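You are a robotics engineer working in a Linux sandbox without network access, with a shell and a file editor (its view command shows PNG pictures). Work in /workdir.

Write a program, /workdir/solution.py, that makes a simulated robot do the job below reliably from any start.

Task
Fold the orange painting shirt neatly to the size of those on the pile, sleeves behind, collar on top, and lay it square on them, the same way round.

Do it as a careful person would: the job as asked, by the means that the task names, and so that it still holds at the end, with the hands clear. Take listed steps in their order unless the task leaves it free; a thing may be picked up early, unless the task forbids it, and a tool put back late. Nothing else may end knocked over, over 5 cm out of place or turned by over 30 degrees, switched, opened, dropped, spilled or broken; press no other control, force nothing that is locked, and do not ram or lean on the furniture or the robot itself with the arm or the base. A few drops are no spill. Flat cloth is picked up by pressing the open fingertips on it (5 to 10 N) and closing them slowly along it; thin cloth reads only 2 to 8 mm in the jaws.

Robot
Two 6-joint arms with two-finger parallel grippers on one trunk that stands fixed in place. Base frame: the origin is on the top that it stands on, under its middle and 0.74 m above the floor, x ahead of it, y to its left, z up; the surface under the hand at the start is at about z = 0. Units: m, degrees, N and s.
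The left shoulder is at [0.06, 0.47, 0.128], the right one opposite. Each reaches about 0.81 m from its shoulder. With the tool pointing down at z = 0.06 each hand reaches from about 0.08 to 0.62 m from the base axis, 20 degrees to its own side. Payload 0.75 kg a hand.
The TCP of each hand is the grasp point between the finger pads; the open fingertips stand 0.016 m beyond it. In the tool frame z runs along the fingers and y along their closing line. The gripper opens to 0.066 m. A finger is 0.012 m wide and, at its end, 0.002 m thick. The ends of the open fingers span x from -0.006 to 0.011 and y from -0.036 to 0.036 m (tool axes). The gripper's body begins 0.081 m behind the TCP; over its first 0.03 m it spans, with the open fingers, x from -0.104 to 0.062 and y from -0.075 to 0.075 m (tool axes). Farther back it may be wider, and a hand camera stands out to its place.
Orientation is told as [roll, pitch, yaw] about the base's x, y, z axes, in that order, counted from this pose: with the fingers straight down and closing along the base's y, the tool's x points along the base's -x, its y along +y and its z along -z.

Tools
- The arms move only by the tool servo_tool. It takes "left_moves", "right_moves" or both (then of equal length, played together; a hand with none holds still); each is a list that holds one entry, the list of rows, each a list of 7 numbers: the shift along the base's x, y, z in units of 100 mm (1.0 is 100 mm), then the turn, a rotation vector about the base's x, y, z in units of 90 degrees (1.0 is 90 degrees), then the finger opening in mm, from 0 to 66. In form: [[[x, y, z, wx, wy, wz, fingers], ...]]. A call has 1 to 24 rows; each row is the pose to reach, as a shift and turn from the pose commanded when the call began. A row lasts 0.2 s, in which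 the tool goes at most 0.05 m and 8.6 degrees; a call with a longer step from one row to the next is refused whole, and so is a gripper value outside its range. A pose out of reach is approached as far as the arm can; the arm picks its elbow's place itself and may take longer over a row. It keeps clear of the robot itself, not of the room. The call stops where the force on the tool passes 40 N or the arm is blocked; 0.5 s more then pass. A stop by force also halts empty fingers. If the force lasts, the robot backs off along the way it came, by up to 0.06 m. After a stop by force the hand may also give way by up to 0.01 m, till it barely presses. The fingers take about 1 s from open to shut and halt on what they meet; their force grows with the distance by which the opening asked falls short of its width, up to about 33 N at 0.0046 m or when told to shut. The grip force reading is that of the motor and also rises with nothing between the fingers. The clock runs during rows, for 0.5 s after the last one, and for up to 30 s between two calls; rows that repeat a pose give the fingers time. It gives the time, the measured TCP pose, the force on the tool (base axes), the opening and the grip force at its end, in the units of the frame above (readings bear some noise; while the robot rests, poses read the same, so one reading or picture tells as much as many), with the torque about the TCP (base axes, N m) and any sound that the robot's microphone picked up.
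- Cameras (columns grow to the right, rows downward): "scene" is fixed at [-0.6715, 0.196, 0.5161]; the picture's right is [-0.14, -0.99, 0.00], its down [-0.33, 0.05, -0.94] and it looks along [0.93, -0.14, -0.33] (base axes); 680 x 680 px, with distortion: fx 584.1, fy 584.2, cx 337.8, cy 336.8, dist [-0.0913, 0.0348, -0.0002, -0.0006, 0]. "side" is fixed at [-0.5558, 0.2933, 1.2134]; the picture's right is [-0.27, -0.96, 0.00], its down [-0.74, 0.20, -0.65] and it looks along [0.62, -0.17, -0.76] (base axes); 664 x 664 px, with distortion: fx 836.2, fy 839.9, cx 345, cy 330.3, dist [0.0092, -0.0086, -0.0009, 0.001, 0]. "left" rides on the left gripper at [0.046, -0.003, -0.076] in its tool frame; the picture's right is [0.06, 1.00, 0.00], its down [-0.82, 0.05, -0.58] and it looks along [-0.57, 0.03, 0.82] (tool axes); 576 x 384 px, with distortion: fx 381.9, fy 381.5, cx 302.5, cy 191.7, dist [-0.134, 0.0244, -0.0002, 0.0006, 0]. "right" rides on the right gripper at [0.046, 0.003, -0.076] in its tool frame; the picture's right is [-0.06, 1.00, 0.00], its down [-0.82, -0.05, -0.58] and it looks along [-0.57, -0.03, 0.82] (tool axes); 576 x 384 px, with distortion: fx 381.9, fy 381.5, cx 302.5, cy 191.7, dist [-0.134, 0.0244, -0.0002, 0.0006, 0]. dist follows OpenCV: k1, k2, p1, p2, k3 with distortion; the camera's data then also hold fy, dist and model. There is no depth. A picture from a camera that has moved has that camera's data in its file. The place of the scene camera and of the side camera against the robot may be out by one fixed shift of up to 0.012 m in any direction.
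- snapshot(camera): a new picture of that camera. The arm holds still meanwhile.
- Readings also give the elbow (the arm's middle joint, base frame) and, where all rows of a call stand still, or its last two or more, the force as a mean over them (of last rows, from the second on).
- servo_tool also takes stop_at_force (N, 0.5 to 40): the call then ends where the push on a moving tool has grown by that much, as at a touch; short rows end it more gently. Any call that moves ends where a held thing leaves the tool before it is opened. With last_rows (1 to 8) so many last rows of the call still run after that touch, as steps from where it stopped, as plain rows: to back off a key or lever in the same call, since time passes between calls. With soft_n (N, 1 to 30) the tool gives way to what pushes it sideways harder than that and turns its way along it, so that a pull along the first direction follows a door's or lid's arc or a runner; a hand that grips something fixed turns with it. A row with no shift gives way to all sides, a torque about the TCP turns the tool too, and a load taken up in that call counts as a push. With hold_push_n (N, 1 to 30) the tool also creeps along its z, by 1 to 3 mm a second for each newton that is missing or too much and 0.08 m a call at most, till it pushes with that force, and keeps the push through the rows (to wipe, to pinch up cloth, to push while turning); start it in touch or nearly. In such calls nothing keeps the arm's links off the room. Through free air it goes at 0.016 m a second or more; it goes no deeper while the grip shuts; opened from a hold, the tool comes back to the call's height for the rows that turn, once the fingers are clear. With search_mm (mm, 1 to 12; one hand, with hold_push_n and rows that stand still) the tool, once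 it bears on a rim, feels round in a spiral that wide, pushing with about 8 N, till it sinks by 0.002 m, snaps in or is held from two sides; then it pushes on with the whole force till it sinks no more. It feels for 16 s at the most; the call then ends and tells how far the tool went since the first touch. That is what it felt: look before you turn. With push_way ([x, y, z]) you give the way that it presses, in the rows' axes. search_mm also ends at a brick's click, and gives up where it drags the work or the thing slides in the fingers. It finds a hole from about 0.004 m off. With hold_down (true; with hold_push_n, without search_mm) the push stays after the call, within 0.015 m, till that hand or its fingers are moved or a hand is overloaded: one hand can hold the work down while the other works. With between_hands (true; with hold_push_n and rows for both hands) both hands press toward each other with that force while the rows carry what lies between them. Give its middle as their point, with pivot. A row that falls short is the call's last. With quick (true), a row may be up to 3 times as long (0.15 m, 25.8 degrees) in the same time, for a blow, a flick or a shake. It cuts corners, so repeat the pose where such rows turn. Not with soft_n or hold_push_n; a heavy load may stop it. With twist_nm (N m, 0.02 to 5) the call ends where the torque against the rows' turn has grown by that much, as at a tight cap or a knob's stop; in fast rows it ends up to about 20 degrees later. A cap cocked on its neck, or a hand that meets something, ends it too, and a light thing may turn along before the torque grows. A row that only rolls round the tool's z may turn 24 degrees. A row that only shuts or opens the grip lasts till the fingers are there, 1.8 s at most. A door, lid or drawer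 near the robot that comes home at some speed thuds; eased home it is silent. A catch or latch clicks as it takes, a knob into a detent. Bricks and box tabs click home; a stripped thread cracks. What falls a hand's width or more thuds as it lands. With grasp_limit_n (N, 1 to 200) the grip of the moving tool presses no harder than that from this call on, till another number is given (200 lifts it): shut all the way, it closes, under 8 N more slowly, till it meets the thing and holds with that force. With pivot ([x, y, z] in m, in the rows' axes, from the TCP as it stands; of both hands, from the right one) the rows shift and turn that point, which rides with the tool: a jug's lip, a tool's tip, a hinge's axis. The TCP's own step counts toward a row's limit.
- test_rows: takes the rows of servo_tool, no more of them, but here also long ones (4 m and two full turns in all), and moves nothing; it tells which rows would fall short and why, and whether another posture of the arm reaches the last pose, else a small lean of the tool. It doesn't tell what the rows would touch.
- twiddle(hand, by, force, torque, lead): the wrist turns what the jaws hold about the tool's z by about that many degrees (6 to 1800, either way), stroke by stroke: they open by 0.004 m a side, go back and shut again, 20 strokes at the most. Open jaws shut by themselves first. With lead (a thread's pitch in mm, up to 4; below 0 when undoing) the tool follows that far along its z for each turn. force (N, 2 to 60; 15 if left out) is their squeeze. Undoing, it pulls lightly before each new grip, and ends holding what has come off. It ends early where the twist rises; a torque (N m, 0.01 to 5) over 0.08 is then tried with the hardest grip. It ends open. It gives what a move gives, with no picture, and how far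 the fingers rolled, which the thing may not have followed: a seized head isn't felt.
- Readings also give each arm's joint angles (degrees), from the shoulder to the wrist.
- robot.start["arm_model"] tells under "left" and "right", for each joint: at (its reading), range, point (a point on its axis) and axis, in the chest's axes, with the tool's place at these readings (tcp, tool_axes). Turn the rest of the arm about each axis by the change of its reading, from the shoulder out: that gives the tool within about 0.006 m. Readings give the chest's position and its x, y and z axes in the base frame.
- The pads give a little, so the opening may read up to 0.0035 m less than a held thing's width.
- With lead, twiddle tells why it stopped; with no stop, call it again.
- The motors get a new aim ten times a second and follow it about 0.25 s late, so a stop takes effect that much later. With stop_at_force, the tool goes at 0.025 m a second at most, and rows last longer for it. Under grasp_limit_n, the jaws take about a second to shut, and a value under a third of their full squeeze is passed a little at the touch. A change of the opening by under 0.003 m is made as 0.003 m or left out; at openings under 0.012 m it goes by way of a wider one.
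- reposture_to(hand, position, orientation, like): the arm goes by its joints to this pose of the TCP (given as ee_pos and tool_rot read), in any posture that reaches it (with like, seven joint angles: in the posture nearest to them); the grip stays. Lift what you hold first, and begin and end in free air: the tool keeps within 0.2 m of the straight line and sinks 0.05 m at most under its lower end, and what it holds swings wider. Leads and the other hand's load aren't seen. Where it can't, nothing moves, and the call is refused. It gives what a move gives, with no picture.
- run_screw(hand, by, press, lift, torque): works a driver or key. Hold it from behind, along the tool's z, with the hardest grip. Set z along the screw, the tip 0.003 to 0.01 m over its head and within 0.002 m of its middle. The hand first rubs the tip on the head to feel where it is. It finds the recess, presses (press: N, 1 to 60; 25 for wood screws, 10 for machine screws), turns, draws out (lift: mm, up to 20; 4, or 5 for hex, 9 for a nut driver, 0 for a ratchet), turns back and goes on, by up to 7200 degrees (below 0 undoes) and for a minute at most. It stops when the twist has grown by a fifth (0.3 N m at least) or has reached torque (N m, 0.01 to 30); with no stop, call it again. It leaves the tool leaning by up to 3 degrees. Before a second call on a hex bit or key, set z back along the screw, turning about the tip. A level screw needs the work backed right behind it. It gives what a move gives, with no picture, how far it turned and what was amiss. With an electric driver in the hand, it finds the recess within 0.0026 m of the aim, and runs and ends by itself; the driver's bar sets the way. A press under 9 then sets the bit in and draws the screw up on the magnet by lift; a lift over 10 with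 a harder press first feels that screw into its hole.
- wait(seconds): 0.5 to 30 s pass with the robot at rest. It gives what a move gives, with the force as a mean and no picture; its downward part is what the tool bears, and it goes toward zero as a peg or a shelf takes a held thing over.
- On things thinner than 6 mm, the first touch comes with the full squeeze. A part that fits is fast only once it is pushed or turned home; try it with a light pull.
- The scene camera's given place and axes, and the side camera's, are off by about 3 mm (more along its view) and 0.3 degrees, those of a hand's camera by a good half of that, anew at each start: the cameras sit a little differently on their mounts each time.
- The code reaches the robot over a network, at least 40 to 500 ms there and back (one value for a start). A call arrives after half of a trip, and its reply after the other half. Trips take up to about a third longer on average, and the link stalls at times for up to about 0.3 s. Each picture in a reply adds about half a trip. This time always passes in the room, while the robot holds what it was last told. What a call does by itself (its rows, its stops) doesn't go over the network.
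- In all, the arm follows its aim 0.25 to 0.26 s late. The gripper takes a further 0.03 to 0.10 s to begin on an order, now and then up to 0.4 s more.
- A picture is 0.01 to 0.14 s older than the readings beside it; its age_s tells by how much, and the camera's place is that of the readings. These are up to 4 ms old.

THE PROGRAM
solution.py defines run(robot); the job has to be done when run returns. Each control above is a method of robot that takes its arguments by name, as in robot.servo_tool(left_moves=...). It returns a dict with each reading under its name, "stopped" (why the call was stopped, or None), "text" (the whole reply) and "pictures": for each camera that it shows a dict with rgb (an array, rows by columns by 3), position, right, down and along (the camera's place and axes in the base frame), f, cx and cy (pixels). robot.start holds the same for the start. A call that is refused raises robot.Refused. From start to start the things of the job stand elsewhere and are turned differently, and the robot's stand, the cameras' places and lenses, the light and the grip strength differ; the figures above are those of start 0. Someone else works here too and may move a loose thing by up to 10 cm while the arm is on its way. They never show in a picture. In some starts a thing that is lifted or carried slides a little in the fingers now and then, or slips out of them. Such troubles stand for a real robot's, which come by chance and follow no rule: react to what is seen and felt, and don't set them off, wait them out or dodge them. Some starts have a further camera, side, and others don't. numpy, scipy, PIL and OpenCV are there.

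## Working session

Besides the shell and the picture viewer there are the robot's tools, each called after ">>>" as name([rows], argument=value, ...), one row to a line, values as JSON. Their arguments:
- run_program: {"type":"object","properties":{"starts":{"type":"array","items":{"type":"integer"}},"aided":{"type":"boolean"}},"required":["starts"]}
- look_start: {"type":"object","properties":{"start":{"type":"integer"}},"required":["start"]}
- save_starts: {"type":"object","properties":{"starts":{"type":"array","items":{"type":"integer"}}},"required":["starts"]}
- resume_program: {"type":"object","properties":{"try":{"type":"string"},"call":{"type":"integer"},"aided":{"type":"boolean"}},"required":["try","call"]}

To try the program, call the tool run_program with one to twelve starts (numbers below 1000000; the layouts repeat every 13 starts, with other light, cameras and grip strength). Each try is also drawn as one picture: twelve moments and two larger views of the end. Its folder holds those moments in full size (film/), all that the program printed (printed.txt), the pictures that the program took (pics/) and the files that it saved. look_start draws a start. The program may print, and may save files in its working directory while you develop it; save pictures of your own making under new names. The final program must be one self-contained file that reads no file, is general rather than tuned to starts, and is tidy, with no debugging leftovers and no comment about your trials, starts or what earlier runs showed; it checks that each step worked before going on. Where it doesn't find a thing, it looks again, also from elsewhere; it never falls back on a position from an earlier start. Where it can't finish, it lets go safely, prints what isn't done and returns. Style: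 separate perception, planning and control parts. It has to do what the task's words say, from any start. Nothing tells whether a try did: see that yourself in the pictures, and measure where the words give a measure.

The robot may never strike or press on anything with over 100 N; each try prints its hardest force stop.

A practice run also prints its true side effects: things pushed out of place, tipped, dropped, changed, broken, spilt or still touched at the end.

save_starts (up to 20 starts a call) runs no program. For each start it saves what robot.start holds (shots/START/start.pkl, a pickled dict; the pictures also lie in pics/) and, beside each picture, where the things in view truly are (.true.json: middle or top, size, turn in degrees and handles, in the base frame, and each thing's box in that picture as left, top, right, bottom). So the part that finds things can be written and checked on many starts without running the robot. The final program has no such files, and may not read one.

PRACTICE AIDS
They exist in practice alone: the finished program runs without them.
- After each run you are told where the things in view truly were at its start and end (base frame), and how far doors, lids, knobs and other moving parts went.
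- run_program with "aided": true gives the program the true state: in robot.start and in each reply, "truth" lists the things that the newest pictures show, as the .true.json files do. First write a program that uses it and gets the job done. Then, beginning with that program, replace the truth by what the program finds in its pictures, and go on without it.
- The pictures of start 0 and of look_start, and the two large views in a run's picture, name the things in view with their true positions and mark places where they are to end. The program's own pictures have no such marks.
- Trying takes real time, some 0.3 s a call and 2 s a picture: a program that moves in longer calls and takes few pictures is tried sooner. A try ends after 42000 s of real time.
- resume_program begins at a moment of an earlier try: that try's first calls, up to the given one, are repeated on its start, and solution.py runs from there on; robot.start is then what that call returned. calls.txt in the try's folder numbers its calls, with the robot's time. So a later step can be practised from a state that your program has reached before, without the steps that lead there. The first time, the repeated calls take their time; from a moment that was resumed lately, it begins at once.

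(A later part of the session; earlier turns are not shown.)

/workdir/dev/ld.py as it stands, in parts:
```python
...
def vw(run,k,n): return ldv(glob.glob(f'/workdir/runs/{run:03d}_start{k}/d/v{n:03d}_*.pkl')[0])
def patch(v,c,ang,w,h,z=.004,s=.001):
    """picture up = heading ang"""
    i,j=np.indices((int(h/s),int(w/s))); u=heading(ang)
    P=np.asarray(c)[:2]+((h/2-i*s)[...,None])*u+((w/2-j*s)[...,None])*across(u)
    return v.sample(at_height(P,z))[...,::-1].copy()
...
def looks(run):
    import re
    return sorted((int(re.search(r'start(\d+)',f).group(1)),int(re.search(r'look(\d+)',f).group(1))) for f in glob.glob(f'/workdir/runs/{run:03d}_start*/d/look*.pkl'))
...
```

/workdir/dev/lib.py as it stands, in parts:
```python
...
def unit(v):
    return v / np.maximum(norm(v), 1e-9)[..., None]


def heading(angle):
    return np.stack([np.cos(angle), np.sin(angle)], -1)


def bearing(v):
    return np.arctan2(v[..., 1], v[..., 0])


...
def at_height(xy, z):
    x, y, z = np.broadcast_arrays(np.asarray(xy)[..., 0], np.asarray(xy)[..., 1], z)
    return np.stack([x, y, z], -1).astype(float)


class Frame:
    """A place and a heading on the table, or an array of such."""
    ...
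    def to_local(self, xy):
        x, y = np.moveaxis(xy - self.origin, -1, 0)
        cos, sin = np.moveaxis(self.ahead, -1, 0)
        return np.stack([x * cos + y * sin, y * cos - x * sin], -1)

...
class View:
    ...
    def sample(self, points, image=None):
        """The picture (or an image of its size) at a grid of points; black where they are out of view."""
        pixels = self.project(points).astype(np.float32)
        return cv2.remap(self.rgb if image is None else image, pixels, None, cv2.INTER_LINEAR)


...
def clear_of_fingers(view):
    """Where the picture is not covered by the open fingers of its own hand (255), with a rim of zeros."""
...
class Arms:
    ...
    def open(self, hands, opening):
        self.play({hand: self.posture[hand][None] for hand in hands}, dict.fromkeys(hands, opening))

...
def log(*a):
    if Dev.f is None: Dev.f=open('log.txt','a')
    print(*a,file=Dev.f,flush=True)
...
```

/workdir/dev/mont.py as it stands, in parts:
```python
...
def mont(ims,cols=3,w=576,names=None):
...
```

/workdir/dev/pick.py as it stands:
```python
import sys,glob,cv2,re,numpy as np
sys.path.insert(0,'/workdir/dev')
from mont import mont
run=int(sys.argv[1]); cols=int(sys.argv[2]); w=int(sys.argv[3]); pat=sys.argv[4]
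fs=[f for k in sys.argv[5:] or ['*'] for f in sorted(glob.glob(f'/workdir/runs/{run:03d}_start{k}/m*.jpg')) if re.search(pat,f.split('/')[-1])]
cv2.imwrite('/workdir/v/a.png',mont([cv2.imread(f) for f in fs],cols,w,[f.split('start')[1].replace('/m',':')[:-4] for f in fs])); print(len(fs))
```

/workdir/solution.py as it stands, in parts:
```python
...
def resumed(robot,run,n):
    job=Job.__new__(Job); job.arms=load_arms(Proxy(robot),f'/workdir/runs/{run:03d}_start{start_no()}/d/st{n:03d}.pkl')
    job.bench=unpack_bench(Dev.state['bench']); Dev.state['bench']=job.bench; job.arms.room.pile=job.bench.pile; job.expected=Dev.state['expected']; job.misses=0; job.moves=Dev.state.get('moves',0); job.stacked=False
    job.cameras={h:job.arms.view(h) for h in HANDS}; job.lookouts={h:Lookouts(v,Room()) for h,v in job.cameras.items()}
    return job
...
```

```bash
cd /workdir/dev; for k in 66 67 68 69 71 72 74 75 76; do echo == $k; grep -v "^#[0-9]* view " ../runs/022_start$k/log.txt | awk '/^MOVE half/{p=1; print} /^held|^LETGO/{p=0} p&&/PINCH|n=2 /{print}' | sed 's/t=[0-9.]* //; s/r=[0-9]* //' | cut -c1-190; done
```

```text
== 66
MOVE half_fold 1.56 27 from [[0.128, 0.108, 0.0], [0.264, 0.109, 0.0]] to [[0.133, -0.087, 0.02], [0.269, -0.081, 0.02]]
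#248 PINCH r [0.1284 0.1123 0.0023] aim [0.1275 0.1085 0.004 ] F [1.2, 8.3, 7.5] w 2.8 3.3 
#248 PINCH l [ 0.2641  0.1118 -0.0014] aim [0.2636 0.109  0.004 ] F [-2.6, 5.1, 10.4] w 2.1 27.4 
== 67
MOVE half_fold 0.49 27 from [[0.255, -0.129, 0.0], [0.123, -0.094, 0.0]] to [[0.293, 0.071, 0.02], [0.157, 0.087, 0.02]]
#145 r n=2 tip [ 0.252 -0.142  0.004] err [-0.5  0.   1.7] q [ 53  19 108  12  59  57] F [0.3, -0.6, 1.9] w 39.2 0.1  
#145 l n=2 tip [ 0.12  -0.107  0.004] err [ 1.2 -1.   5.2] q [  85   53   44   -2   81 -106] F [0.1, -1.2, 1.2] w 38.8 0.2  
#146 PINCH r [ 0.254  -0.1314  0.004 ] aim [ 0.2547 -0.1291  0.004 ] F [-3.6, -5.1, 10.3] w 1.6 0.4 
#146 PINCH l [ 0.1237 -0.0976  0.0066] aim [ 0.1229 -0.0941  0.004 ] F [0.7, -8.0, 7.9] w 0.0 19.9 
MOVE half_fold 0.82 27 from [[0.259, -0.122, 0.0], [0.127, -0.092, 0.0]] to [[0.294, 0.063, 0.02], [0.159, 0.083, 0.02]]
#153 r n=2 tip [ 0.257 -0.135  0.004] err [-1.3 -0.1  2.7] q [ 51  22 103  16  64  53] F [0.3, 0.9, 1.2] w 38.4 0.0  
#153 l n=2 tip [ 0.124 -0.105  0.004] err [ 1.5 -0.4  5. ] q [  84   53   44   -2   82 -106] F [0.0, -0.9, 0.8] w 39.2 0.0  
#154 PINCH r [ 0.2582 -0.1232  0.004 ] aim [ 0.2594 -0.1219  0.004 ] F [-3.3, -5.0, 12.4] w 3.2 2.6 
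#154 PINCH l [ 0.1275 -0.0953  0.0067] aim [ 0.1266 -0.092   0.004 ] F [1.2, -7.9, 9.1] w 4.0 6.3 
== 68
MOVE half_fold 1.32 26 from [[0.14, 0.11, 0.0], [0.276, 0.101, 0.0]] to [[0.146, -0.126, 0.02], [0.281, -0.11, 0.02]]
#139 r n=2 tip [0.139 0.123 0.004] err [ 4.8 -2.3  4.8] q [ 89  63  27 -18  90 -95] F [0.9, 2.2, 0.9] w 38.5 0.0  
#139 l n=2 tip [0.276 0.114 0.004] err [-1.3  1.   2.7] q [54 26 95 10 67 51] F [0.1, 0.4, 1.1] w 39.0 0.0  
#140 PINCH r [ 0.1444  0.111  -0.0002] aim [0.1396 0.1105 0.004 ] F [0.7, 9.0, 8.2] w 2.7 8.4 
#140 PINCH l [0.2739 0.1029 0.0008] aim [0.2759 0.1008 0.004 ] F [-2.2, 4.5, 8.4] w 2.5 7.1 
MOVE half_fold 1.34 26 from [[0.137, 0.111, 0.0], [0.273, 0.104, 0.0]] to [[0.139, -0.126, 0.02], [0.275, -0.116, 0.02]]
#291 r n=2 tip [0.137 0.124 0.004] err [ 1.3 -0.8  3.3] q [ 89  63  27 -18  90 -94] F [0.4, 0.1, 1.1] w 39.5 0.0  
#291 l n=2 tip [0.273 0.117 0.004] err [-2.  -0.1  3.1] q [54 25 96 10 66 50] F [-0.2, -0.8, 1.3] w 39.0 0.2  
#292 PINCH r [0.1386 0.1124 0.0002] aim [0.1373 0.111  0.004 ] F [0.3, 9.5, 7.3] w 3.5 9.3 
#292 PINCH l [0.2708 0.1048 0.0011] aim [0.2733 0.1042 0.004 ] F [-2.9, 4.1, 9.5] w 0.3 0.1 
MOVE half_fold 1.57 26 from [[0.136, 0.104, 0.0], [0.272, 0.104, 0.0]] to [[0.136, -0.114, 0.02], [0.272, -0.114, 0.02]]
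#299 r n=2 tip [0.136 0.117 0.004] err [0.8 0.6 5.6] q [ 89  59  36 -18  86 -90] F [0.3, 1.1, 1.6] w 38.5 0.2  
#299 l n=2 tip [0.272 0.117 0.004] err [ 1.1 -1.   2.5] q [52 27 94 14 70 46] F [0.7, -0.7, 0.7] w 39.0 0.0  
#300 PINCH r [0.1373 0.1078 0.0005] aim [0.136  0.1038 0.004 ] F [-0.3, 8.9, 9.4] w 3.0 33.0 
#300 PINCH l [0.2741 0.105  0.0018] aim [0.272  0.1038 0.004 ] F [-2.3, 5.4, 11.6] w 2.7 33.2 
== 69
MOVE half_fold 2.19 27 from [[0.156, 0.113, 0.0], [0.291, 0.1, 0.0]] to [[0.153, -0.056, 0.02], [0.289, -0.049, 0.02]]
#160 r n=2 tip [0.154 0.125 0.004] err [ 1.4 -0.7  4.7] q [ 89  63  28 -23  88 -96] F [-0.5, 1.1, 1.1] w 38.9 0.1  
#160 l n=2 tip [0.292 0.113 0.004] err [1.2 0.1 3.5] q [51 30 89 12 73 45] F [0.3, 0.0, 1.8] w 39.0 0.0  
#161 PINCH r [0.1577 0.1147 0.0039] aim [0.1556 0.1126 0.004 ] F [0.0, 8.4, 7.7] w 3.7 11.6 
#161 PINCH l [0.293  0.1034 0.0037] aim [0.2914 0.1004 0.004 ] F [-3.5, 4.5, 9.2] w 1.8 33.1 
== 71
MOVE half_fold 1.24 28 from [[0.27, -0.12, 0.0], [0.134, -0.107, 0.0]] to [[0.28, 0.078, 0.02], [0.144, 0.079, 0.02]]
#149 r n=2 tip [ 0.269 -0.133  0.004] err [-0.8  0.2  1.5] q [51 24 99 15 67 47] F [0.2, 0.7, 1.7] w 38.6 0.2  
#149 l n=2 tip [ 0.133 -0.12   0.004] err [ 1.3 -1.5  3.8] q [ 88  58  36 -13  85 -94] F [0.1, -5.1, 8.4] w 39.3 1.1  
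#150 PINCH r [ 0.2683 -0.1219  0.0019] aim [ 0.2695 -0.1201  0.004 ] F [-2.4, -4.0, 11.1] w 2.1 32.4 
#150 PINCH l [ 0.1351 -0.1116  0.0077] aim [ 0.134  -0.1071  0.004 ] F [0.8, -8.9, 6.8] w 0.5 0.0 
MOVE half_fold 1.63 26 from [[0.271, -0.116, 0.0], [0.135, -0.109, 0.0]] to [[0.279, 0.069, 0.02], [0.143, 0.075, 0.02]]
#157 r n=2 tip [ 0.27  -0.129  0.004] err [0.5 0.2 2.2] q [51 25 97 14 68 47] F [0.9, 0.2, 2.2] w 39.1 0.1  
#157 l n=2 tip [ 0.134 -0.122  0.004] err [-0.5 -0.8  3.5] q [ 89  60  33 -18  86 -93] F [-0.7, -1.5, 8.1] w 38.9 0.8  
#158 PINCH r [ 0.2712 -0.1171  0.0021] aim [ 0.2707 -0.1156  0.004 ] F [-2.4, -4.7, 11.6] w 3.9 5.0 
#158 PINCH l [ 0.1355 -0.1142  0.0076] aim [ 0.1348 -0.1093  0.004 ] F [-0.3, -9.0, 9.4] w 1.6 0.0 
== 72
MOVE half_fold 1.84 27 from [[0.136, 0.112, 0.0], [0.272, 0.108, 0.0]] to [[0.137, -0.049, 0.02], [0.273, -0.043, 0.02]]
#251 r n=2 tip [0.135 0.125 0.004] err [ 2.5 -0.5  1.4] q [ 90  63  27 -19  90 -94] F [-0.1, -5.3, -0.8] w 38.8 0.0  
#251 l n=2 tip [0.272 0.121 0.004] err [ 0.4 -0.2  2.4] q [52 27 95 14 70 46] F [0.7, -0.7, 1.6] w 38.5 0.1  
#252 PINCH r [0.1374 0.1155 0.0028] aim [0.1356 0.1123 0.004 ] F [0.0, 7.4, 7.2] w 3.2 7.6 
#252 PINCH l [0.2706 0.1103 0.0025] aim [0.2716 0.1083 0.004 ] F [-3.3, 5.0, 8.5] w 3.2 7.6 
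== 74
MOVE half_fold 1.15 26 from [[0.13, 0.112, 0.0], [0.266, 0.118, 0.0]] to [[0.15, -0.109, 0.02], [0.284, -0.09, 0.02]]
#144 PINCH r [0.1321 0.1136 0.0035] aim [0.1299 0.1121 0.004 ] F [0.0, 9.0, 8.4] w 2.3 6.8 
#144 PINCH l [0.2655 0.1195 0.0023] aim [0.2659 0.1182 0.004 ] F [-1.9, 3.9, 10.0] w 4.2 7.4 
== 75
MOVE half_fold 1.48 27 from [[0.139, 0.106, 0.0], [0.276, 0.108, 0.0]] to [[0.152, -0.051, 0.02], [0.287, -0.031, 0.02]]
#277 r n=2 tip [0.138 0.119 0.004] err [1.6 1.1 5.5] q [ 89  59  35 -17  85 -95] F [0.1, 1.0, 2.1] w 38.8 0.0  
#277 l n=2 tip [0.275 0.121 0.004] err [ 0.1 -0.6  4. ] q [51 27 95 14 69 50] F [0.6, -0.4, 2.7] w 38.6 0.0  
#278 PINCH r [0.1403 0.1098 0.0031] aim [0.1394 0.1061 0.004 ] F [0.2, 7.7, 7.3] w 2.7 6.2 
#278 PINCH l [0.2759 0.1098 0.0029] aim [0.2757 0.1084 0.004 ] F [-3.1, 5.1, 9.6] w 0.0 23.6 
MOVE half_fold 1.49 26 from [[0.138, 0.103, 0.0], [0.274, 0.109, 0.0]] to [[0.151, -0.045, 0.02], [0.286, -0.028, 0.02]]
#285 r n=2 tip [0.137 0.116 0.004] err [2.5 0.9 2.7] q [ 89  57  39 -17  83 -95] F [-0.4, 2.4, 0.9] w 38.6 0.1  
#285 l n=2 tip [0.273 0.122 0.004] err [1.3 1.3 2.6] q [51 26 96 14 69 50] F [0.1, -1.4, 1.3] w 39.1 0.1  
#286 PINCH r [0.1405 0.1077 0.0026] aim [0.1383 0.1034 0.004 ] F [-0.2, 6.8, 7.9] w 4.9 8.6 
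#286 PINCH l [0.2745 0.1115 0.0028] aim [0.2743 0.1094 0.004 ] F [-3.3, 5.4, 12.1] w 0.0 25.7 
MOVE half_fold 1.08 26 from [[0.139, 0.095, 0.0], [0.274, 0.106, 0.0]] to [[0.149, -0.034, 0.02], [0.285, -0.023, 0.02]]
#293 r n=2 tip [0.138 0.108 0.004] err [-1.2  1.2  4.8] q [ 86  54  43 -10  82 -97] F [0.0, 0.7, 2.1] w 38.9 0.0  
#293 l n=2 tip [0.273 0.119 0.004] err [0.4 0.5 2. ] q [51 26 95 15 68 49] F [0.4, -0.7, 0.6] w 39.1 0.1  
#294 PINCH r [0.1388 0.0992 0.0031] aim [0.1389 0.0955 0.004 ] F [0.5, 5.3, 9.1] w 4.3 8.0 
#294 PINCH l [0.274  0.1076 0.0029] aim [0.2744 0.1065 0.004 ] F [-3.4, 4.8, 12.6] w 2.8 33.0 
== 76
MOVE half_fold 1.22 26 from [[0.259, -0.125, 0.0], [0.123, -0.11, 0.0]] to [[0.276, 0.021, 0.02], [0.141, 0.039, 0.02]]
#152 r n=2 tip [ 0.257 -0.138  0.004] err [-1.2  0.   2.2] q [ 51  22 102  15  65  51] F [0.7, 0.0, 1.3] w 38.7 0.1  
#152 l n=2 tip [ 0.122 -0.123  0.004] err [ 2.9 -1.2  4. ] q [ 88  59  34 -12  86 -98] F [-0.1, -1.9, 0.9] w 38.7 0.1  
#153 PINCH r [ 0.2574 -0.127   0.0024] aim [ 0.2585 -0.125   0.004 ] F [-3.0, -4.0, 8.8] w 0.0 26.5 
#153 PINCH l [ 0.1253 -0.1133  0.0023] aim [ 0.1234 -0.1097  0.004 ] F [-0.4, -8.5, 7.8] w 1.5 0.2 
MOVE half_fold 1.49 26 from [[0.26, -0.123, 0.0], [0.124, -0.112, 0.0]] to [[0.276, 0.009, 0.02], [0.142, 0.031, 0.02]]
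#160 r n=2 tip [ 0.258 -0.136  0.004] err [ 1.1 -0.8  3. ] q [ 51  23 102  15  66  51] F [0.3, 0.1, 0.7] w 39.1 0.1  
#160 l n=2 tip [ 0.123 -0.124  0.004] err [ 2.2  1.5 -0.2] q [ 90  60  33 -15  86 -97] F [0.3, -3.2, 1.2] w 39.1 0.1  
#161 PINCH r [ 0.2609 -0.1251  0.0022] aim [ 0.2599 -0.1234  0.004 ] F [-2.7, -4.4, 12.9] w 2.5 7.5 
#161 PINCH l [ 0.1266 -0.115   0.0023] aim [ 0.1243 -0.1116  0.004 ] F [0.0, -8.5, 8.3] w 0.6 0.1 
MOVE half_fold 1.27 26 from [[0.261, -0.12, 0.0], [0.125, -0.11, 0.0]] to [[0.277, 0.002, 0.02], [0.143, 0.028, 0.02]]
#168 r n=2 tip [ 0.259 -0.133  0.004] err [ 0.8 -0.8  0.2] q [ 52  23 101  15  66  52] F [1.0, 0.1, 2.4] w 39.1 0.0  
#168 l n=2 tip [ 0.123 -0.123  0.004] err [2.2 0.7 1.7] q [ 89  60  33 -12  86 -98] F [0.6, -0.2, 1.4] w 39.1 0.1  
#169 PINCH r [ 0.2611 -0.1224  0.0022] aim [ 0.2606 -0.1198  0.004 ] F [-2.9, -5.4, 12.0] w 4.0 8.1 
#169 PINCH l [ 0.1268 -0.1134  0.0028] aim [ 0.1248 -0.1096  0.004 ] F [0.1, -8.4, 8.7] w 3.1 33.0 
```

```bash
cd /workdir/dev; cat ld.py mont.py py; cat t8.py | head -40
```

```text
import sys,glob,pickle,os
sys.path.insert(0,'/workdir/dev')
from lib import *
from mont import mont
def ldv(f):
    d=pickle.load(open(f,'rb')); v=View.__new__(View); v.__dict__.update(d); v.rgb=cv2.imdecode(d['rgb'],1); return v
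def vw(run,k,n): return ldv(glob.glob(f'/workdir/runs/{run:03d}_start{k}/d/v{n:03d}_*.pkl')[0])
def patch(v,c,ang,w,h,z=.004,s=.001):
    """picture up = heading ang"""
    i,j=np.indices((int(h/s),int(w/s))); u=heading(ang)
    P=np.asarray(c)[:2]+((h/2-i*s)[...,None])*u+((w/2-j*s)[...,None])*across(u)
    return v.sample(at_height(P,z))[...,::-1].copy()
def grid(a,step=50):
    a=a.copy(); a[::step,::3]=(0,255,255); a[::3,::step]=(0,255,255); return a
def sight_of(run,k,n):
    nos,h,b=pickle.load(open(f'/workdir/runs/{run:03d}_start{k}/d/look{n:03d}.pkl','rb'))
    s=Sight(unpack_bench(b),h)
    for i in nos: s.add(vw(run,k,i))
    return s
def looks(run):
    import re
    return sorted((int(re.search(r'start(\d+)',f).group(1)),int(re.search(r'look(\d+)',f).group(1))) for f in glob.glob(f'/workdir/runs/{run:03d}_start*/d/look*.pkl'))
def cached(run):
    """(k,n,sight,truth) for all looks"""
    import zlib
    out=[]; os.makedirs('/tmp/c',exist_ok=True)
    for k,n in looks(run):
        f=f'/tmp/c/{run}_{k}_{n}.z'
        if not os.path.exists(f):
            s=sight_of(run,k,n); t=next((t for t in s.views[-1].truth or [] if 'painting' in t['name']),None)
            open(f,'wb').write(zlib.compress(pickle.dumps((s.rgb,s.quality.astype(np.float16),s.height,pack_bench(s.bench),t)),1))
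        rgb,q,h,b,t=pickle.loads(zlib.decompress(open(f,'rb').read()))
        s=Sight(unpack_bench(b),h); s.rgb=rgb; s.quality=q.astype(float); s.trace_cloth()
        yield k,n,s,t
import sys,cv2,numpy as np
def mont(ims,cols=3,w=576,names=None):
    l=[]
    for i,a in enumerate(ims):
        a=cv2.resize(a,(w,int(a.shape[0]*w/a.shape[1])),interpolation=cv2.INTER_AREA if w<a.shape[1] else cv2.INTER_CUBIC)
        if names: cv2.putText(a,names[i],(3,14),0,.5,(0,0,0),3);cv2.putText(a,names[i],(3,14),0,.5,(0,255,255),1)
        l.append(a)
    rows=[]
    for i in range(0,len(l),cols):
        r=l[i:i+cols];h=max(a.shape[0] for a in r)
        r=[np.pad(a,((0,h-a.shape[0]),(0,0),(0,0))) for a in r]+[np.zeros((h,w,3),np.uint8)]*(cols-len(r))
        rows.append(np.hstack(r))
    return np.vstack(rows)
if __name__=='__main__':
    fs=sys.argv[3:]
    cv2.imwrite('/workdir/v/a.png',mont([cv2.imread(f) for f in fs],int(sys.argv[1]),int(sys.argv[2]),[f.split('/')[-1] for f in fs]))
#!/bin/bash
rm -f /workdir/v/a.png; PYTHONPATH=$PYTHONPATH:/workdir/dev exec python3 "$@"
from ld import *
import re,lib
lib.log=lambda *a:None
for run in (17,20):
  L={(k,n):s for k,n,s,t in cached(run) if glob.glob(f'/workdir/runs/{run:03d}_start{k}/m{n:03d}_[fs][li][ad][te]*')}
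  lie=None
  for (k,n),s in sorted(L.items()):
    name=glob.glob(f'/workdir/runs/{run:03d}_start{k}/m{n:03d}_[fs][li][ad][te]*')[0].split('_')[-1]
    if name.startswith('flat'): lie=fit_flat(s); signs=list(np.sign(lie.frame.ahead[1])*np.array([-1,1])); continue
    fold=side_fold(lie,signs.pop(0),s.bench.pile.width)
    lie=Lie(lie.frame,lie.folds+[fold],lie.strain).refined(s).refined(s)
    lanes,lack=np.abs(PATTERN_RIM[:,1]),lie.lack(s); body,ex=lack[lanes<.16],np.maximum(-lie.depth(s.rim),0)
    print(run,k,n,name,is_flat(s,lie,.004),f'{(body.mean()+ex.mean())*1e3:.1f} {body.max()*1e3:.0f} {ex.max()*1e3:.0f} {lack[lanes<.11].max()*1e3:.0f}',lie.strain.round(2))
```

```bash
cd /workdir/dev; cat > t13.py <<'E'
# close-ups of pinch places of one kind of move, with the widths got
from ld import *
import re,ast
kind=sys.argv[1]; W,H=float(sys.argv[2]),float(sys.argv[3]); cols=int(sys.argv[4]); ims=[];names=[]
for run in map(int,sys.argv[5:]):
  for d in sorted(glob.glob(f'/workdir/runs/{run:03d}_start*')):
    k=int(d.split('start')[1]); L=open(d+'/log.txt').read().split('\n'); ls=[n for kk,n in looks(run) if kk==k]
    for i,l in enumerate(L):
        if not l.startswith('MOVE '+kind): continue
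        P=np.array(ast.literal_eval(l.split('from ')[1].split(' to ')[0]))[:,:2]
        ws=[];n=None
        for m in L[i+1:i+14]:
            if m.startswith(('held','LETGO')): break
            if 'PINCH' in m: ws.append(m.split(' w ')[1].split()[0]); n=int(m.split()[0][1:])
        if not n: continue
        n=max(x for x in ls if x<n); nos,h,b=pickle.load(open(f'{d}/d/look{n:03d}.pkl','rb'))
        c=P.mean(0); vs=[vw(run,k,j) for j in nos]
        v=max(vs,key=lambda v:(v.sample(at_height(P,h)[None],clear_of_fingers(v))==255).all()+unit(v.position-at_height(c,h))[2])
        ang=bearing(P[0]-P[1])+np.pi/2
        if heading(ang)[1]*b['side']<0: ang+=np.pi
        s=.0006; a=patch(v,c,ang,W,H,h,s); F=Frame(c,ang)
        for p,w in zip(P,ws):
            x,y=F.to_local(p); px=(int((W/2-y)/s),int((H/2-x)/s)); cv2.circle(a,px,3,(255,255,0),-1); cv2.putText(a,w,(px[0]-15,px[1]+30),0,.6,(255,255,255),2)
        ims.append(a); names.append(f'{run}:{k}:{n}')
cv2.imwrite('/workdir/v/a.png',mont(ims,cols,int(1900/cols),names))
E
./py t13.py half .22 .12 6 21 22
```

```text
(no output)
```

View /workdir/v/a.png

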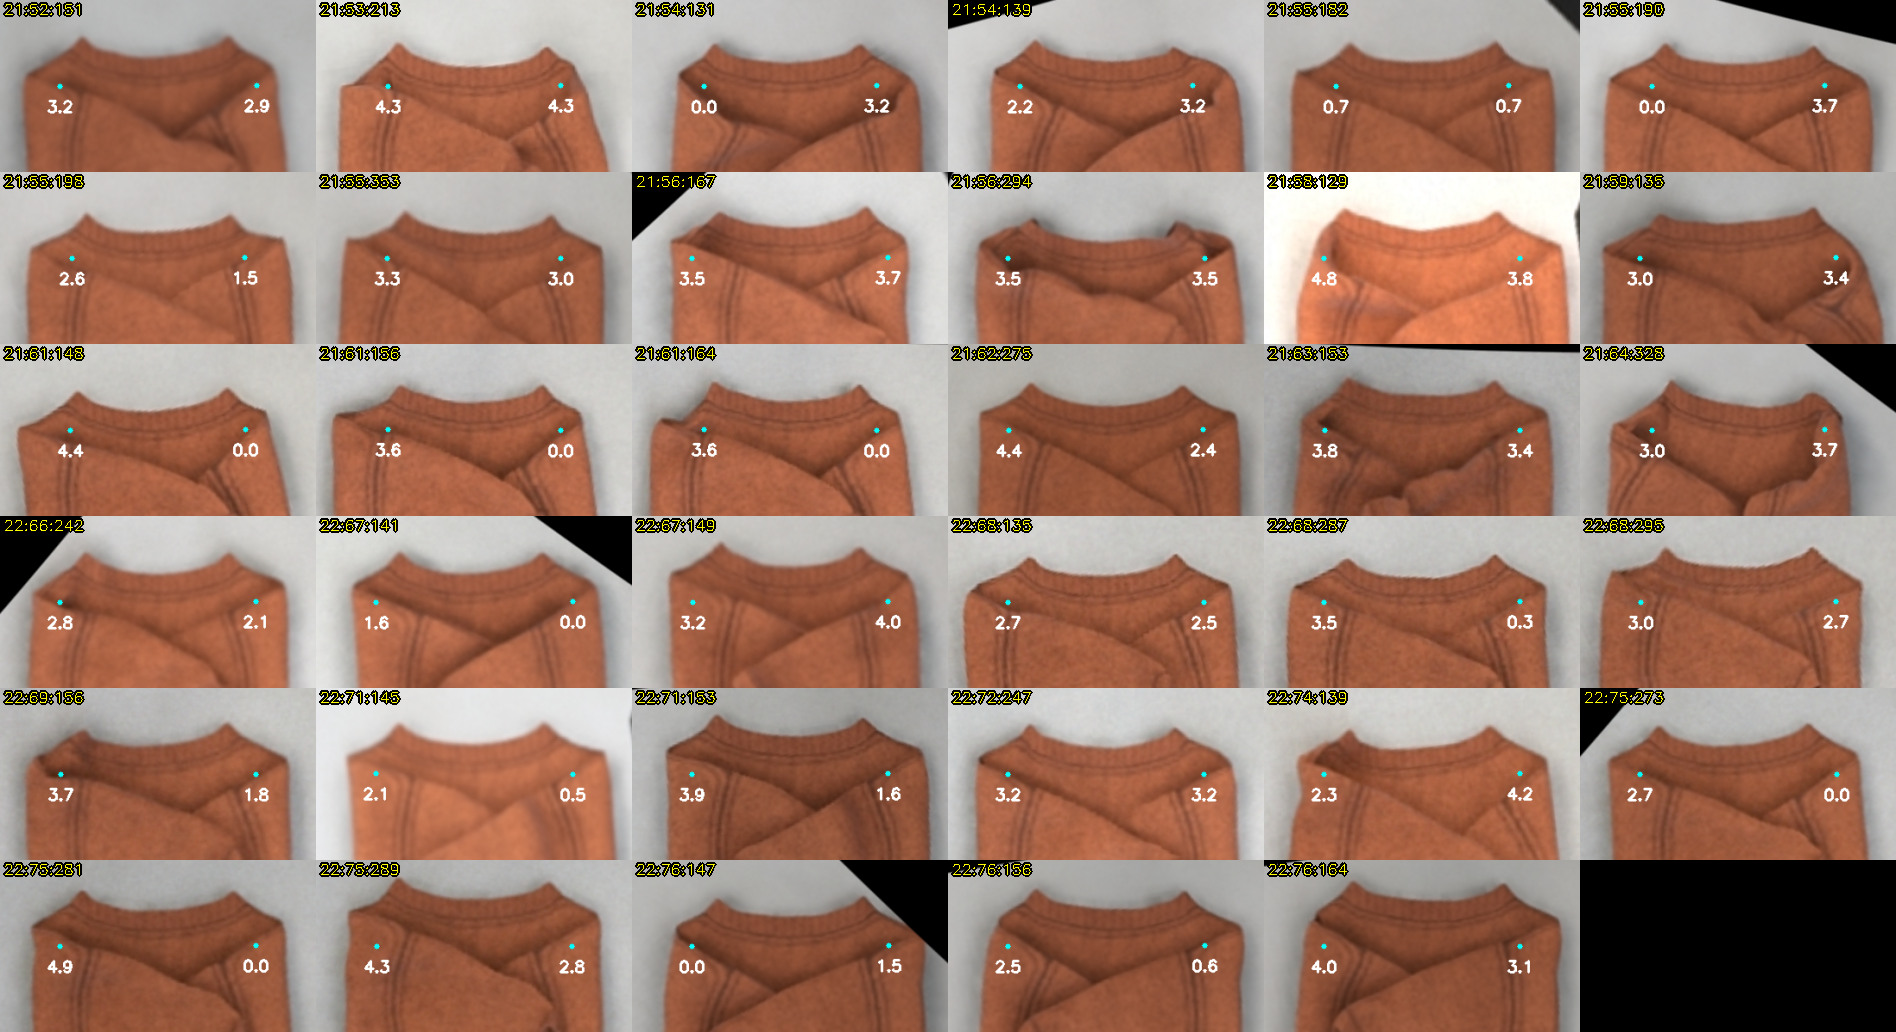

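```bash
cd /workdir/dev; ./py pick.py 22 7 270 'packet|_BAD|piled|_ob'; for k in 66 67 68 69 72 74 75 76; do echo == $k; grep -v "^#[0-9]* view " ../runs/022_start$k/log.txt | awk '/^PACKET|^TOP|^HEM|^STACKED/{print} /^MOVE carr/{p=1; print} /^held|^LETGO/{p=0} p&&/PINCH/{print} /noplan carr/{print prev; print} {prev=$0}' | sed 's/t=[0-9.]* //; s/r=[0-9]* //; s/  */ /g' | cut -c1-290; done; ./py t10.py 22
```

```text
19
== 66
HEM [-0.0085 -0.0045] 1.1 true [-0.0034 -0.0458 -0.004 0.0102]
PACKET True True [0.215 0.12 ] -94.0 L 0.236 W 0.192 bulge 0.002 tips [ 0.233 0.06 0.238 -0.038] widths [0.189 0.196 0.174] flower [0.0662 0.0027] ang 4.7 skew 0.025 stray 0.002 gap 0.055 [ 0.174 0.0392 0.1752 -0.0209]
blocked right ndarray [26] [ 0.135 -0.358 0.06 ]
noplan carrying the right hand cannot follow the path
== 67
HEM [-0.0158 -0.0021] 0.4 true [-0.0091 -0.0126 0.0004 0.0075]
PACKET True True [ 0.185 -0.114] 79.8 L 0.252 W 0.178 bulge 0.003 tips [ 0.2517 0.0565 0.2532 -0.0475] widths [0.18 0.179 0.172] flower [0.0825 0.002 ] ang 0.8 skew 0.011 stray 0.001 gap 0.017 [ 0.1589 0.0043 0.1491 -0.0147]
MOVE carrying 2.27 28 from [[0.149, 0.015, 0.004], [0.265, -0.006, 0.004]] to [[0.204, 0.191, 0.065], [0.228, 0.306, 0.065]]
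#170 PINCH r [0.1442 0.015 0.0073] aim [0.1494 0.0147 0.008 ] F [-1.0, 2.3, 9.5] w 3.6 27.8 
#170 PINCH l [ 0.2677 -0.007 0.0097] aim [ 0.2646 -0.006 0.008 ] F [4.5, -6.2, 8.4] w 6.8 17.9 
PACKET True True [ 0.189 -0.112] 81.4 L 0.251 W 0.171 bulge 0.006 tips [ 0.2511 0.0521 0.2504 -0.0519] widths [0.177 0.167 0.175] flower [0.0808 0.0012] ang -0.4 skew 0.002 stray 0.004 gap 0.016 [ 0.1587 0.0011 0.1468 -0.0138]
MOVE carrying 2.43 28 from [[0.16, 0.016, 0.004], [0.256, 0.002, 0.004]] to [[0.203, 0.201, 0.065], [0.223, 0.296, 0.065]]
#182 PINCH r [0.1575 0.0176 0.007 ] aim [0.1602 0.016 0.008 ] F [-0.8, 0.9, 12.6] w 5.2 14.0 
#182 PINCH l [ 0.2667 -0.0007 0.0083] aim [0.2561 0.0015 0.008 ] F [5.5, -5.5, 10.4] w 8.0 16.3 
TOP overhang 0.03 shift [-0.0024 0.0027] turn 3.5 gaps 0.018
== 68
HEM [0.0075 0.0191] -3.8 true [ 0.034 -0.0009 0.0375 0.0231]
PACKET False True [0.198 0.097] -93.4 L 0.234 W 0.195 bulge 0.003 tips [ 0.236 0.06 0.231 -0.078] widths [0.195 0.197 0.189] flower [ 0.0759 -0.0017] ang 6.6 skew -0.005 stray 0.020 gap 0.066 [ 0.1613 0.0159 0.1417 -0.0073]
HEM [-0.001 0.0114] -5.0 true [ 0.0092 -0.0039 0.0082 0.0411]
PACKET True True [0.2 0.082] -97.1 L 0.237 W 0.180 bulge 0.005 tips [ 0.235 0.05 0.238 -0.034] widths [0.184 0.178 0.164] flower [ 0.0807 -0.0048] ang 4.7 skew 0.003 stray 0.016 gap 0.063 [ 0.1454 0.0177 0.1487 -0.0252]
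== 69
HEM [0.0275 0.0277] -10.5 true [0.0273 0.0074 0.0571 0.0759]
PACKET True True [0.215 0.174] -100.3 L 0.233 W 0.194 bulge 0.004 tips [ 0.233 0.048 0.233 -0.048] widths [0.19 0.2 0.18] flower [ 0.0733 -0.0028] ang 5.8 skew 0.004 stray 0.015 gap 0.042 [ 0.1656 0.0159 0.1467 -0.0373]
MOVE carrying 3.26 28 from [[0.257, 0.024, 0.004], [0.123, 0.048, 0.004]] to [[0.33, -0.192, 0.057], [0.268, -0.313, 0.057]]
#177 PINCH l [0.261 0.0261 0.0056] aim [0.2569 0.0239 0.008 ] F [4.0, -6.6, 9.1] w 5.5 17.1 
#177 PINCH r [0.1214 0.0506 0.0072] aim [0.123 0.0481 0.008 ] F [0.2, 5.2, 10.7] w 7.4 17.6 
TOP overhang 0.018 shift [-0.0014 -0.0043] turn 3.2 gaps 0.013
== 72
HEM [0.0009 0.018 ] -5.1 true [0.0133 0.0162 0.0185 0.0422]
PACKET True True [0.193 0.161] -95.4 L 0.225 W 0.187 bulge 0.001 tips [ 0.224 0.048 0.226 -0.038] widths [0.188 0.188 0.18 ] flower [0.0634 0.0004] ang 3.8 skew 0.015 stray 0.010 gap 0.065 [ 0.1651 0.0062 0.1633 -0.0171]
MOVE carrying 3.82 29 from [[0.242, 0.008, 0.004], [0.118, 0.02, 0.004]] to [[0.217, -0.165, 0.056], [0.24, -0.288, 0.056]]
#268 PINCH l [0.242 0.005 0.0056] aim [0.2422 0.0077 0.008 ] F [3.9, -8.0, 9.0] w 6.6 17.3 
#268 PINCH r [0.1172 0.0182 0.0044] aim [0.1178 0.0195 0.008 ] F [0.2, 4.7, 12.7] w 6.3 18.2 
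TOP overhang 0.01 shift [0.0028 0.0017] turn -3.3 gaps 0.009
STACKED 18 {'name': 'orange painting shirt', 'centre': [0.162, -0.229, 0.062], 'corners': [[0.076, -0.163, 0.061], [0.088, -0.309, 0.047], [0.296, -0.294, 0.044], [0.269, -0.133, 0.047]], 'top_z': 0.096, 'own_corners': [[0.21, -0.182, 0.046], [0.107, -0.222, 0.043], [0.143, -0.279, 0.043],
== 74
HEM [-0.0081 0.0009] -2.9 true [ 0.003 -0.0489 0.0048 0.0503]
PACKET True True [0.229 0.099] -97.2 L 0.235 W 0.192 bulge 0.004 tips [ 0.232 0.06 0.238 -0.036] widths [0.193 0.19 0.181] flower [ 0.0646 -0.0224] ang 7.6 skew 0.010 stray 0.006 gap 0.049 [ 0.1722 0.0483 0.1799 -0.0536]
MOVE carrying 5.46 28 from [[0.277, -0.046, 0.004], [0.149, -0.03, 0.004]] to [[0.313, -0.24, 0.056], [0.274, -0.363, 0.056]]
#160 PINCH l [ 0.2825 -0.0504 0.006 ] aim [ 0.2769 -0.0463 0.008 ] F [2.7, -3.8, 8.5] w 3.9 33.2 
#160 PINCH r [ 0.1459 -0.0255 0.0086] aim [ 0.1489 -0.0302 0.008 ] F [-0.5, -0.8, 8.2] w 6.2 20.6 
PACKET True True [0.229 0.095] -96.8 L 0.230 W 0.186 bulge 0.008 tips [ 0.23 0.054 0.23 -0.042] widths [0.074 0.182 0.17 ] flower [ 0.0649 -0.0206] ang 7.9 skew 0.007 stray 0.010 gap 0.050 [ 0.1726 0.0463 0.175 -0.0581]
MOVE carrying 4.69 27 from [[0.264, -0.053, 0.004], [0.162, -0.041, 0.004]] to [[0.314, -0.255, 0.056], [0.283, -0.353, 0.056]]
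#172 PINCH l [ 0.2695 -0.0544 0.005 ] aim [ 0.2641 -0.0533 0.008 ] F [4.1, -5.9, 8.9] w 7.0 17.5 
#172 PINCH r [ 0.1591 -0.0373 0.0067] aim [ 0.1618 -0.0411 0.008 ] F [-1.8, -1.8, 10.9] w 7.8 23.8 
TOP overhang 0.009 shift [-0.0022 0.0055] turn 4.2 gaps 0.016
STACKED 11 {'name': 'orange painting shirt', 'centre': [0.256, -0.284, 0.056], 'corners': [[0.169, -0.362, 0.059], [0.356, -0.387, 0.045], [0.383, -0.223, 0.043], [0.194, -0.165, 0.047]], 'top_z': 0.1, 'own_corners': [[0.341, -0.267, 0.047], [0.321, -0.368, 0.047], [0.231, -0.269, 0.051], 
== 75
HEM [-0.007 0.0141] -5.5 true [ 0.0056 -0.0025 0.0129 0.0501]
== 76
HEM [ 0.0023 -0.0221] 5.0 true [ 0.0205 -0.0594 0.0461 0.0278]
PACKET True True [ 0.173 -0.18 ] 91.6 L 0.236 W 0.183 bulge 0.010 tips [ 0.239 0.02 0.233 -0.046] widths [0.189 0.181 0.172] flower [0.0749 0.0197] ang -5.8 skew -0.004 stray 0.010 gap 0.044 [ 0.1651 0.0346 0.1262 -0.0333]
MOVE carrying 2.94 28 from [[0.109, -0.045, 0.004], [0.225, -0.042, 0.004]] to [[0.119, 0.155, 0.063], [0.143, 0.268, 0.063]]
#185 PINCH r [ 0.1077 -0.0429 0.0074] aim [ 0.1094 -0.0448 0.008 ] F [-1.1, -2.1, 9.2] w 4.3 33.0 
#185 PINCH l [ 0.2259 -0.0449 0.0043] aim [ 0.2254 -0.0416 0.008 ] F [0.9, -2.3, 9.4] w 5.0 33.1 
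PACKET False True [ 0.166 -0.18 ] 90.6 L 0.240 W 0.172 bulge 0.013 tips [ 0.241 0.022 0.238 -0.05 ] widths [0.187 0.166 0.167] flower [0.0783 0.0168] ang -3.6 skew -0.002 stray 0.010 gap 0.041 [ 0.1651 0.0295 0.1274 -0.0361]
66 L 0.236 W 0.192 neck [223  19   2] corners [  2 102  26] [  3 -86  14] [215  99   9] [220 -59  10] top 0.036 neck-rear 220.5
67 L 0.252 W 0.178 neck [237  -7   2] corners [ 2 85 24] [  7 -75  12] [222 -86  12] [231  77   9] top 0.039 neck-rear 232.5
67 L 0.251 W 0.171 neck [233  -7   2] corners [ 3 85 25] [  5 -73  12] [217 -90  12] [228  80   8] top 0.04 neck-rear 229.0
67 on pile         neck [98  5 43] corners [-26  47  47] [ -3 -81  61] [142  92  65] [147 -65  77] top 0.095 neck-rear 112.5
68 L 0.234 W 0.195 neck [230   4   3] corners [ 1 91 13] [  12 -102   23] [222  88  12] [231 -96   9] top 0.036 neck-rear 223.5
68 L 0.237 W 0.180 neck [233   5   2] corners [  4 -95  17] [ 7 93 22] [225  85   9] [235 -71  18] top 0.037 neck-rear 227.5
69 L 0.233 W 0.194 neck [225  -2   2] corners [ 0 93 16] [  3 -95   9] [216  86   5] [221 -87  23] top 0.04 neck-rear 223.5
69 on pile         neck [198  23  43] corners [-20  54  12] [  10 -103   49] [195 108  52] [196 -67  50] top 0.088 neck-rear 203.0
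72 L 0.225 W 0.187 neck [221   3   2] corners [  5 -96  17] [ 7 90 16] [215  87   7] [222 -79  17] top 0.042 neck-rear 215.0
72 on pile         neck [198   5  43] corners [ -3 -56  47] [12 90 61] [204 -80  44] [208  84  47] top 0.096 neck-rear 193.5
74 L 0.235 W 0.192 neck [226  17   2] corners [  2 100  18] [ 27 -97  16] [205  94  14] [220 -61   5] top 0.06 neck-rear 211.5
74 L 0.230 W 0.186 neck [223   8   2] corners [  3 101  19] [ 26 -96  17] [202  94   7] [213 -69   4] top 0.058 neck-rear 208.5
74 on pile         neck [223  17  43] corners [  0 101  47] [ 35 -94  59] [198 102  43] [221 -62  45] top 0.1 neck-rear 205.5
76 L 0.236 W 0.183 neck [236 -21   2] corners [  6 -83  46] [17 95 30] [ 210 -100   20] [235  70   8] top 0.054 neck-rear 224.5
76 L 0.240 W 0.172 neck [236 -19   2] corners [ 12 -91  27] [19 90 30] [216 -96  22] [232  73   7] top 0.054 neck-rear 220.5
```

```bash
cd /workdir/dev; ./py pick.py 22 7 270 'packet|_BAD|piled|_ob'
```

```text
19
```

View /workdir/v/a.png

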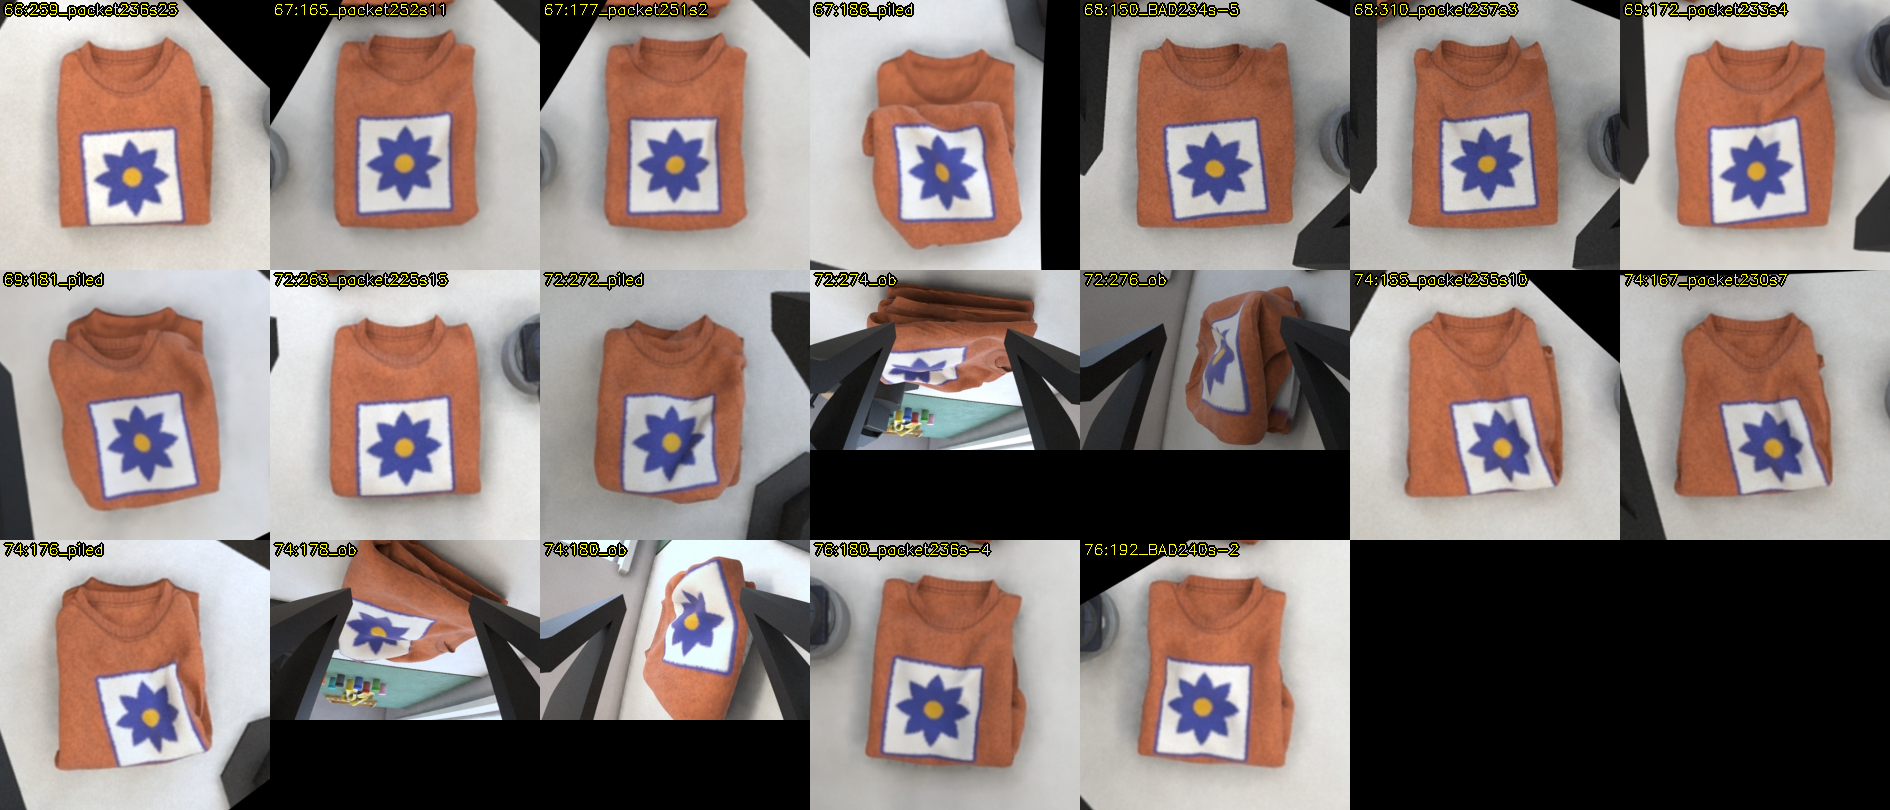

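```bash
cd /workdir/runs; for n in $(ls | cut -c1-3 | uniq); do d=$(ls -d ${n}_* | head -1); echo $n $(ls -d ${n}_* | wc -l) $d $(stat -c %y $d/solution.py | cut -c9-19) $(stat -c %y $d/film.png | cut -c9-19) $(grep -c "resumed(robot,[0-9]" $d/solution.py); done; grep -h BENCH 021_*/log.txt 022_*/log.txt | cut -c1-140 | sed 's/np.float64//g' | head -26; for k in 67 69 74; do grep -B3 "^MOVE carr" 022_start$k/log.txt | grep -o "^#[0-9]* .*r=[0-9]*" | head -1; grep -A1 "^MOVE carr" 022_start$k/log.txt | grep -o "^#[0-9]* .*r=[0-9]*" | head -1; done;  for k in 54 58 59; do grep -A1 "^MOVE carr" 021_start$k/log.txt | grep -o "^#[0-9]* .*r=[0-9]*" | head -1; grep "^PACKET" 021_start$k/log.txt | cut -c1-100; done; ls 022_start69/pics | head -5;  ls 022_start67/pics | head -5
```

```text
002 1 002_start0 31 08:20:16 01 00:00:00 0
003 1 003_start0 31 08:25:00 01 00:00:00 0
005 4 005_start0 31 08:57:55 01 00:00:00 0
006 8 006_start0 31 09:32:27 01 00:00:00 0
007 12 007_start0 31 10:44:37 01 00:00:00 0
008 3 008_start0 31 12:33:54 01 00:00:00 0
009 12 009_start13 31 13:06:40 01 00:00:00 0
010 1 010_start19 31 15:14:52 01 00:00:00 0
011 1 011_start19 31 16:12:33 01 00:00:00 0
012 1 012_start19 31 16:34:39 01 00:00:00 0
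013 1 013_start19 31 16:46:53 01 00:00:00 0
014 1 014_start19 31 17:02:21 01 00:00:00 0
015 1 015_start19 31 17:11:02 01 00:00:00 0
016 1 016_start19 31 17:50:34 01 00:00:00 0
017 12 017_start26 31 18:52:26 01 00:00:00 0
018 1 018_start2 31 22:25:11 01 00:00:00 0
019 2 019_start0 31 23:31:25 01 00:00:00 0
020 12 020_start39 01 00:28:42 01 00:00:00 0
021 12 021_start52 01 04:58:19 01 00:00:00 0
022 12 022_start65 01 09:15:49 01 00:00:00 0
BENCH -0.052000000000000005 0.642 ((-0.252), (0.642)) left [ 0.2399 -0.1559] 7.071931081249071 0.0369187799180763 0.0469
BENCH -0.109 0.582 ((-0.309), (0.582)) left [ 0.1283 -0.2633] -8.34283544697811 0.03607413211915114 0.04699999999999992 
BENCH -0.24000000000000002 0.45199999999999996 ((-0.24000000000000002), (0.702)) right [0.212  0.2497] 167.8033771339711
BENCH -0.04700000000000001 0.646 ((-0.24700000000000003), (0.646)) left [ 0.293  -0.2969] 26.693177028290968 0.035597370
BENCH -0.05 0.642 ((-0.25), (0.642)) left [ 0.2791 -0.2419] -27.00759550223613 0.035933804389184365 0.04899999999999992 
BENCH -0.258 0.4 ((-0.458), (0.65)) right [0.1489 0.2525] -145.43608121752445 0.03618003833005395 0.044999999999999915 0
BENCH -0.24000000000000002 0.4559999999999999 ((-0.24000000000000002), (0.706)) right [0.2243 0.2583] -176.8447386481539
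BENCH -0.099 0.592 ((-0.29900000000000004), (0.592)) left [ 0.1944 -0.2354] 10.459712681946003 0.03566006197472588 0.046
BENCH -0.054 0.638 ((-0.254), (0.638)) left [ 0.2734 -0.2954] -17.389882922035273 0.03538498614320939 0.0489999999999999
BENCH -0.048 0.644 ((-0.248), (0.644)) left [ 0.2148 -0.2511] 29.46512672551123 0.03629824280107065 0.044999999999999915
BENCH -0.242 0.44899999999999995 ((-0.242), (0.699)) right [0.1527 0.2096] 167.60137134909178 0.03468952598982824 0.0489
BENCH -0.258 0.399 ((-0.458), (0.649)) right [0.1016 0.2199] -150.47917547804542 0.03518585927987929 0.04699999999999992
BENCH -0.05 0.644 ((-0.25), (0.644)) left [ 0.2425 -0.1523] 7.693104606096539 0.0362171401729923 0.04699999999999992 0.1
BENCH -0.10700000000000001 0.582 ((-0.30700000000000005), (0.582)) left [ 0.1295 -0.264 ] -8.521514412596856 0.035506845
BENCH -0.238 0.45199999999999996 ((-0.238), (0.702)) right [0.2112 0.2496] 167.7434626153004 0.037222210444198246 0.0489
BENCH -0.04700000000000001 0.644 ((-0.24700000000000003), (0.644)) left [ 0.2921 -0.297 ] 26.86098063215167 0.0355638236
BENCH -0.05 0.644 ((-0.25), (0.644)) left [ 0.2782 -0.2427] -27.388768085617162 0.03621926812784509 0.05099999999999992 
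BENCH -0.258 0.399 ((-0.458), (0.649)) right [0.1475 0.2535] -145.70891201577587 0.035806150782355724 0.0449999999999999
BENCH -0.24000000000000002 0.45699999999999996 ((-0.24000000000000002), (0.707)) right [0.2274 0.2605] -176.937936274358
BENCH -0.09799999999999999 0.592 ((-0.298), (0.592)) left [ 0.193  -0.2324] 10.631486051913418 0.03528111684023101 0.046
BENCH -0.055 0.638 ((-0.255), (0.638)) left [ 0.2729 -0.2958] -17.416672532001897 0.035366769095031156 0.048999999999999
BENCH -0.049 0.642 ((-0.249), (0.642)) left [ 0.2137 -0.2516] 28.428234144177853 0.03586912755989333 0.04499999999999991
BENCH -0.246 0.446 ((-0.446), (0.696)) right [0.15   0.2085] 167.90569891215594 0.03546370275211468 0.04899999999999992 
BENCH -0.258 0.4 ((-0.458), (0.65)) right [0.0993 0.2218] -150.44345652911142 0.035403973287216534 0.04699999999999992 0
#164 t=341.8 r=5157
#166 t=347.5 r=5174
#171 t=422.2 r=6077
#173 t=426.6 r=6085
#154 t=307.6 r=4042
#156 t=311.7 r=4058
#156 t=339.7 r=3721
PACKET True True [ 0.181 -0.124] 81.4 L 0.218 W 0.181 bulge 0.004 tips [ 0.212  0.02   0.224 -0.044]
#146 t=331.1 r=3749
PACKET True True [ 0.192 -0.123] 89.0 L 0.218 W 0.191 bulge 0.003 tips [ 0.218  0.026  0.217 -0.054]
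#152 t=358.7 r=4408
PACKET True True [0.183 0.151] -89.2 L 0.214 W 0.197 bulge 0.004 tips [ 0.218  0.042  0.209 -0.02 ] 
000_left.json
000_left.png
000_right.json
000_right.png
000_scene.json
000_left.json
000_left.png
000_right.json
000_right.png
000_scene.json
```

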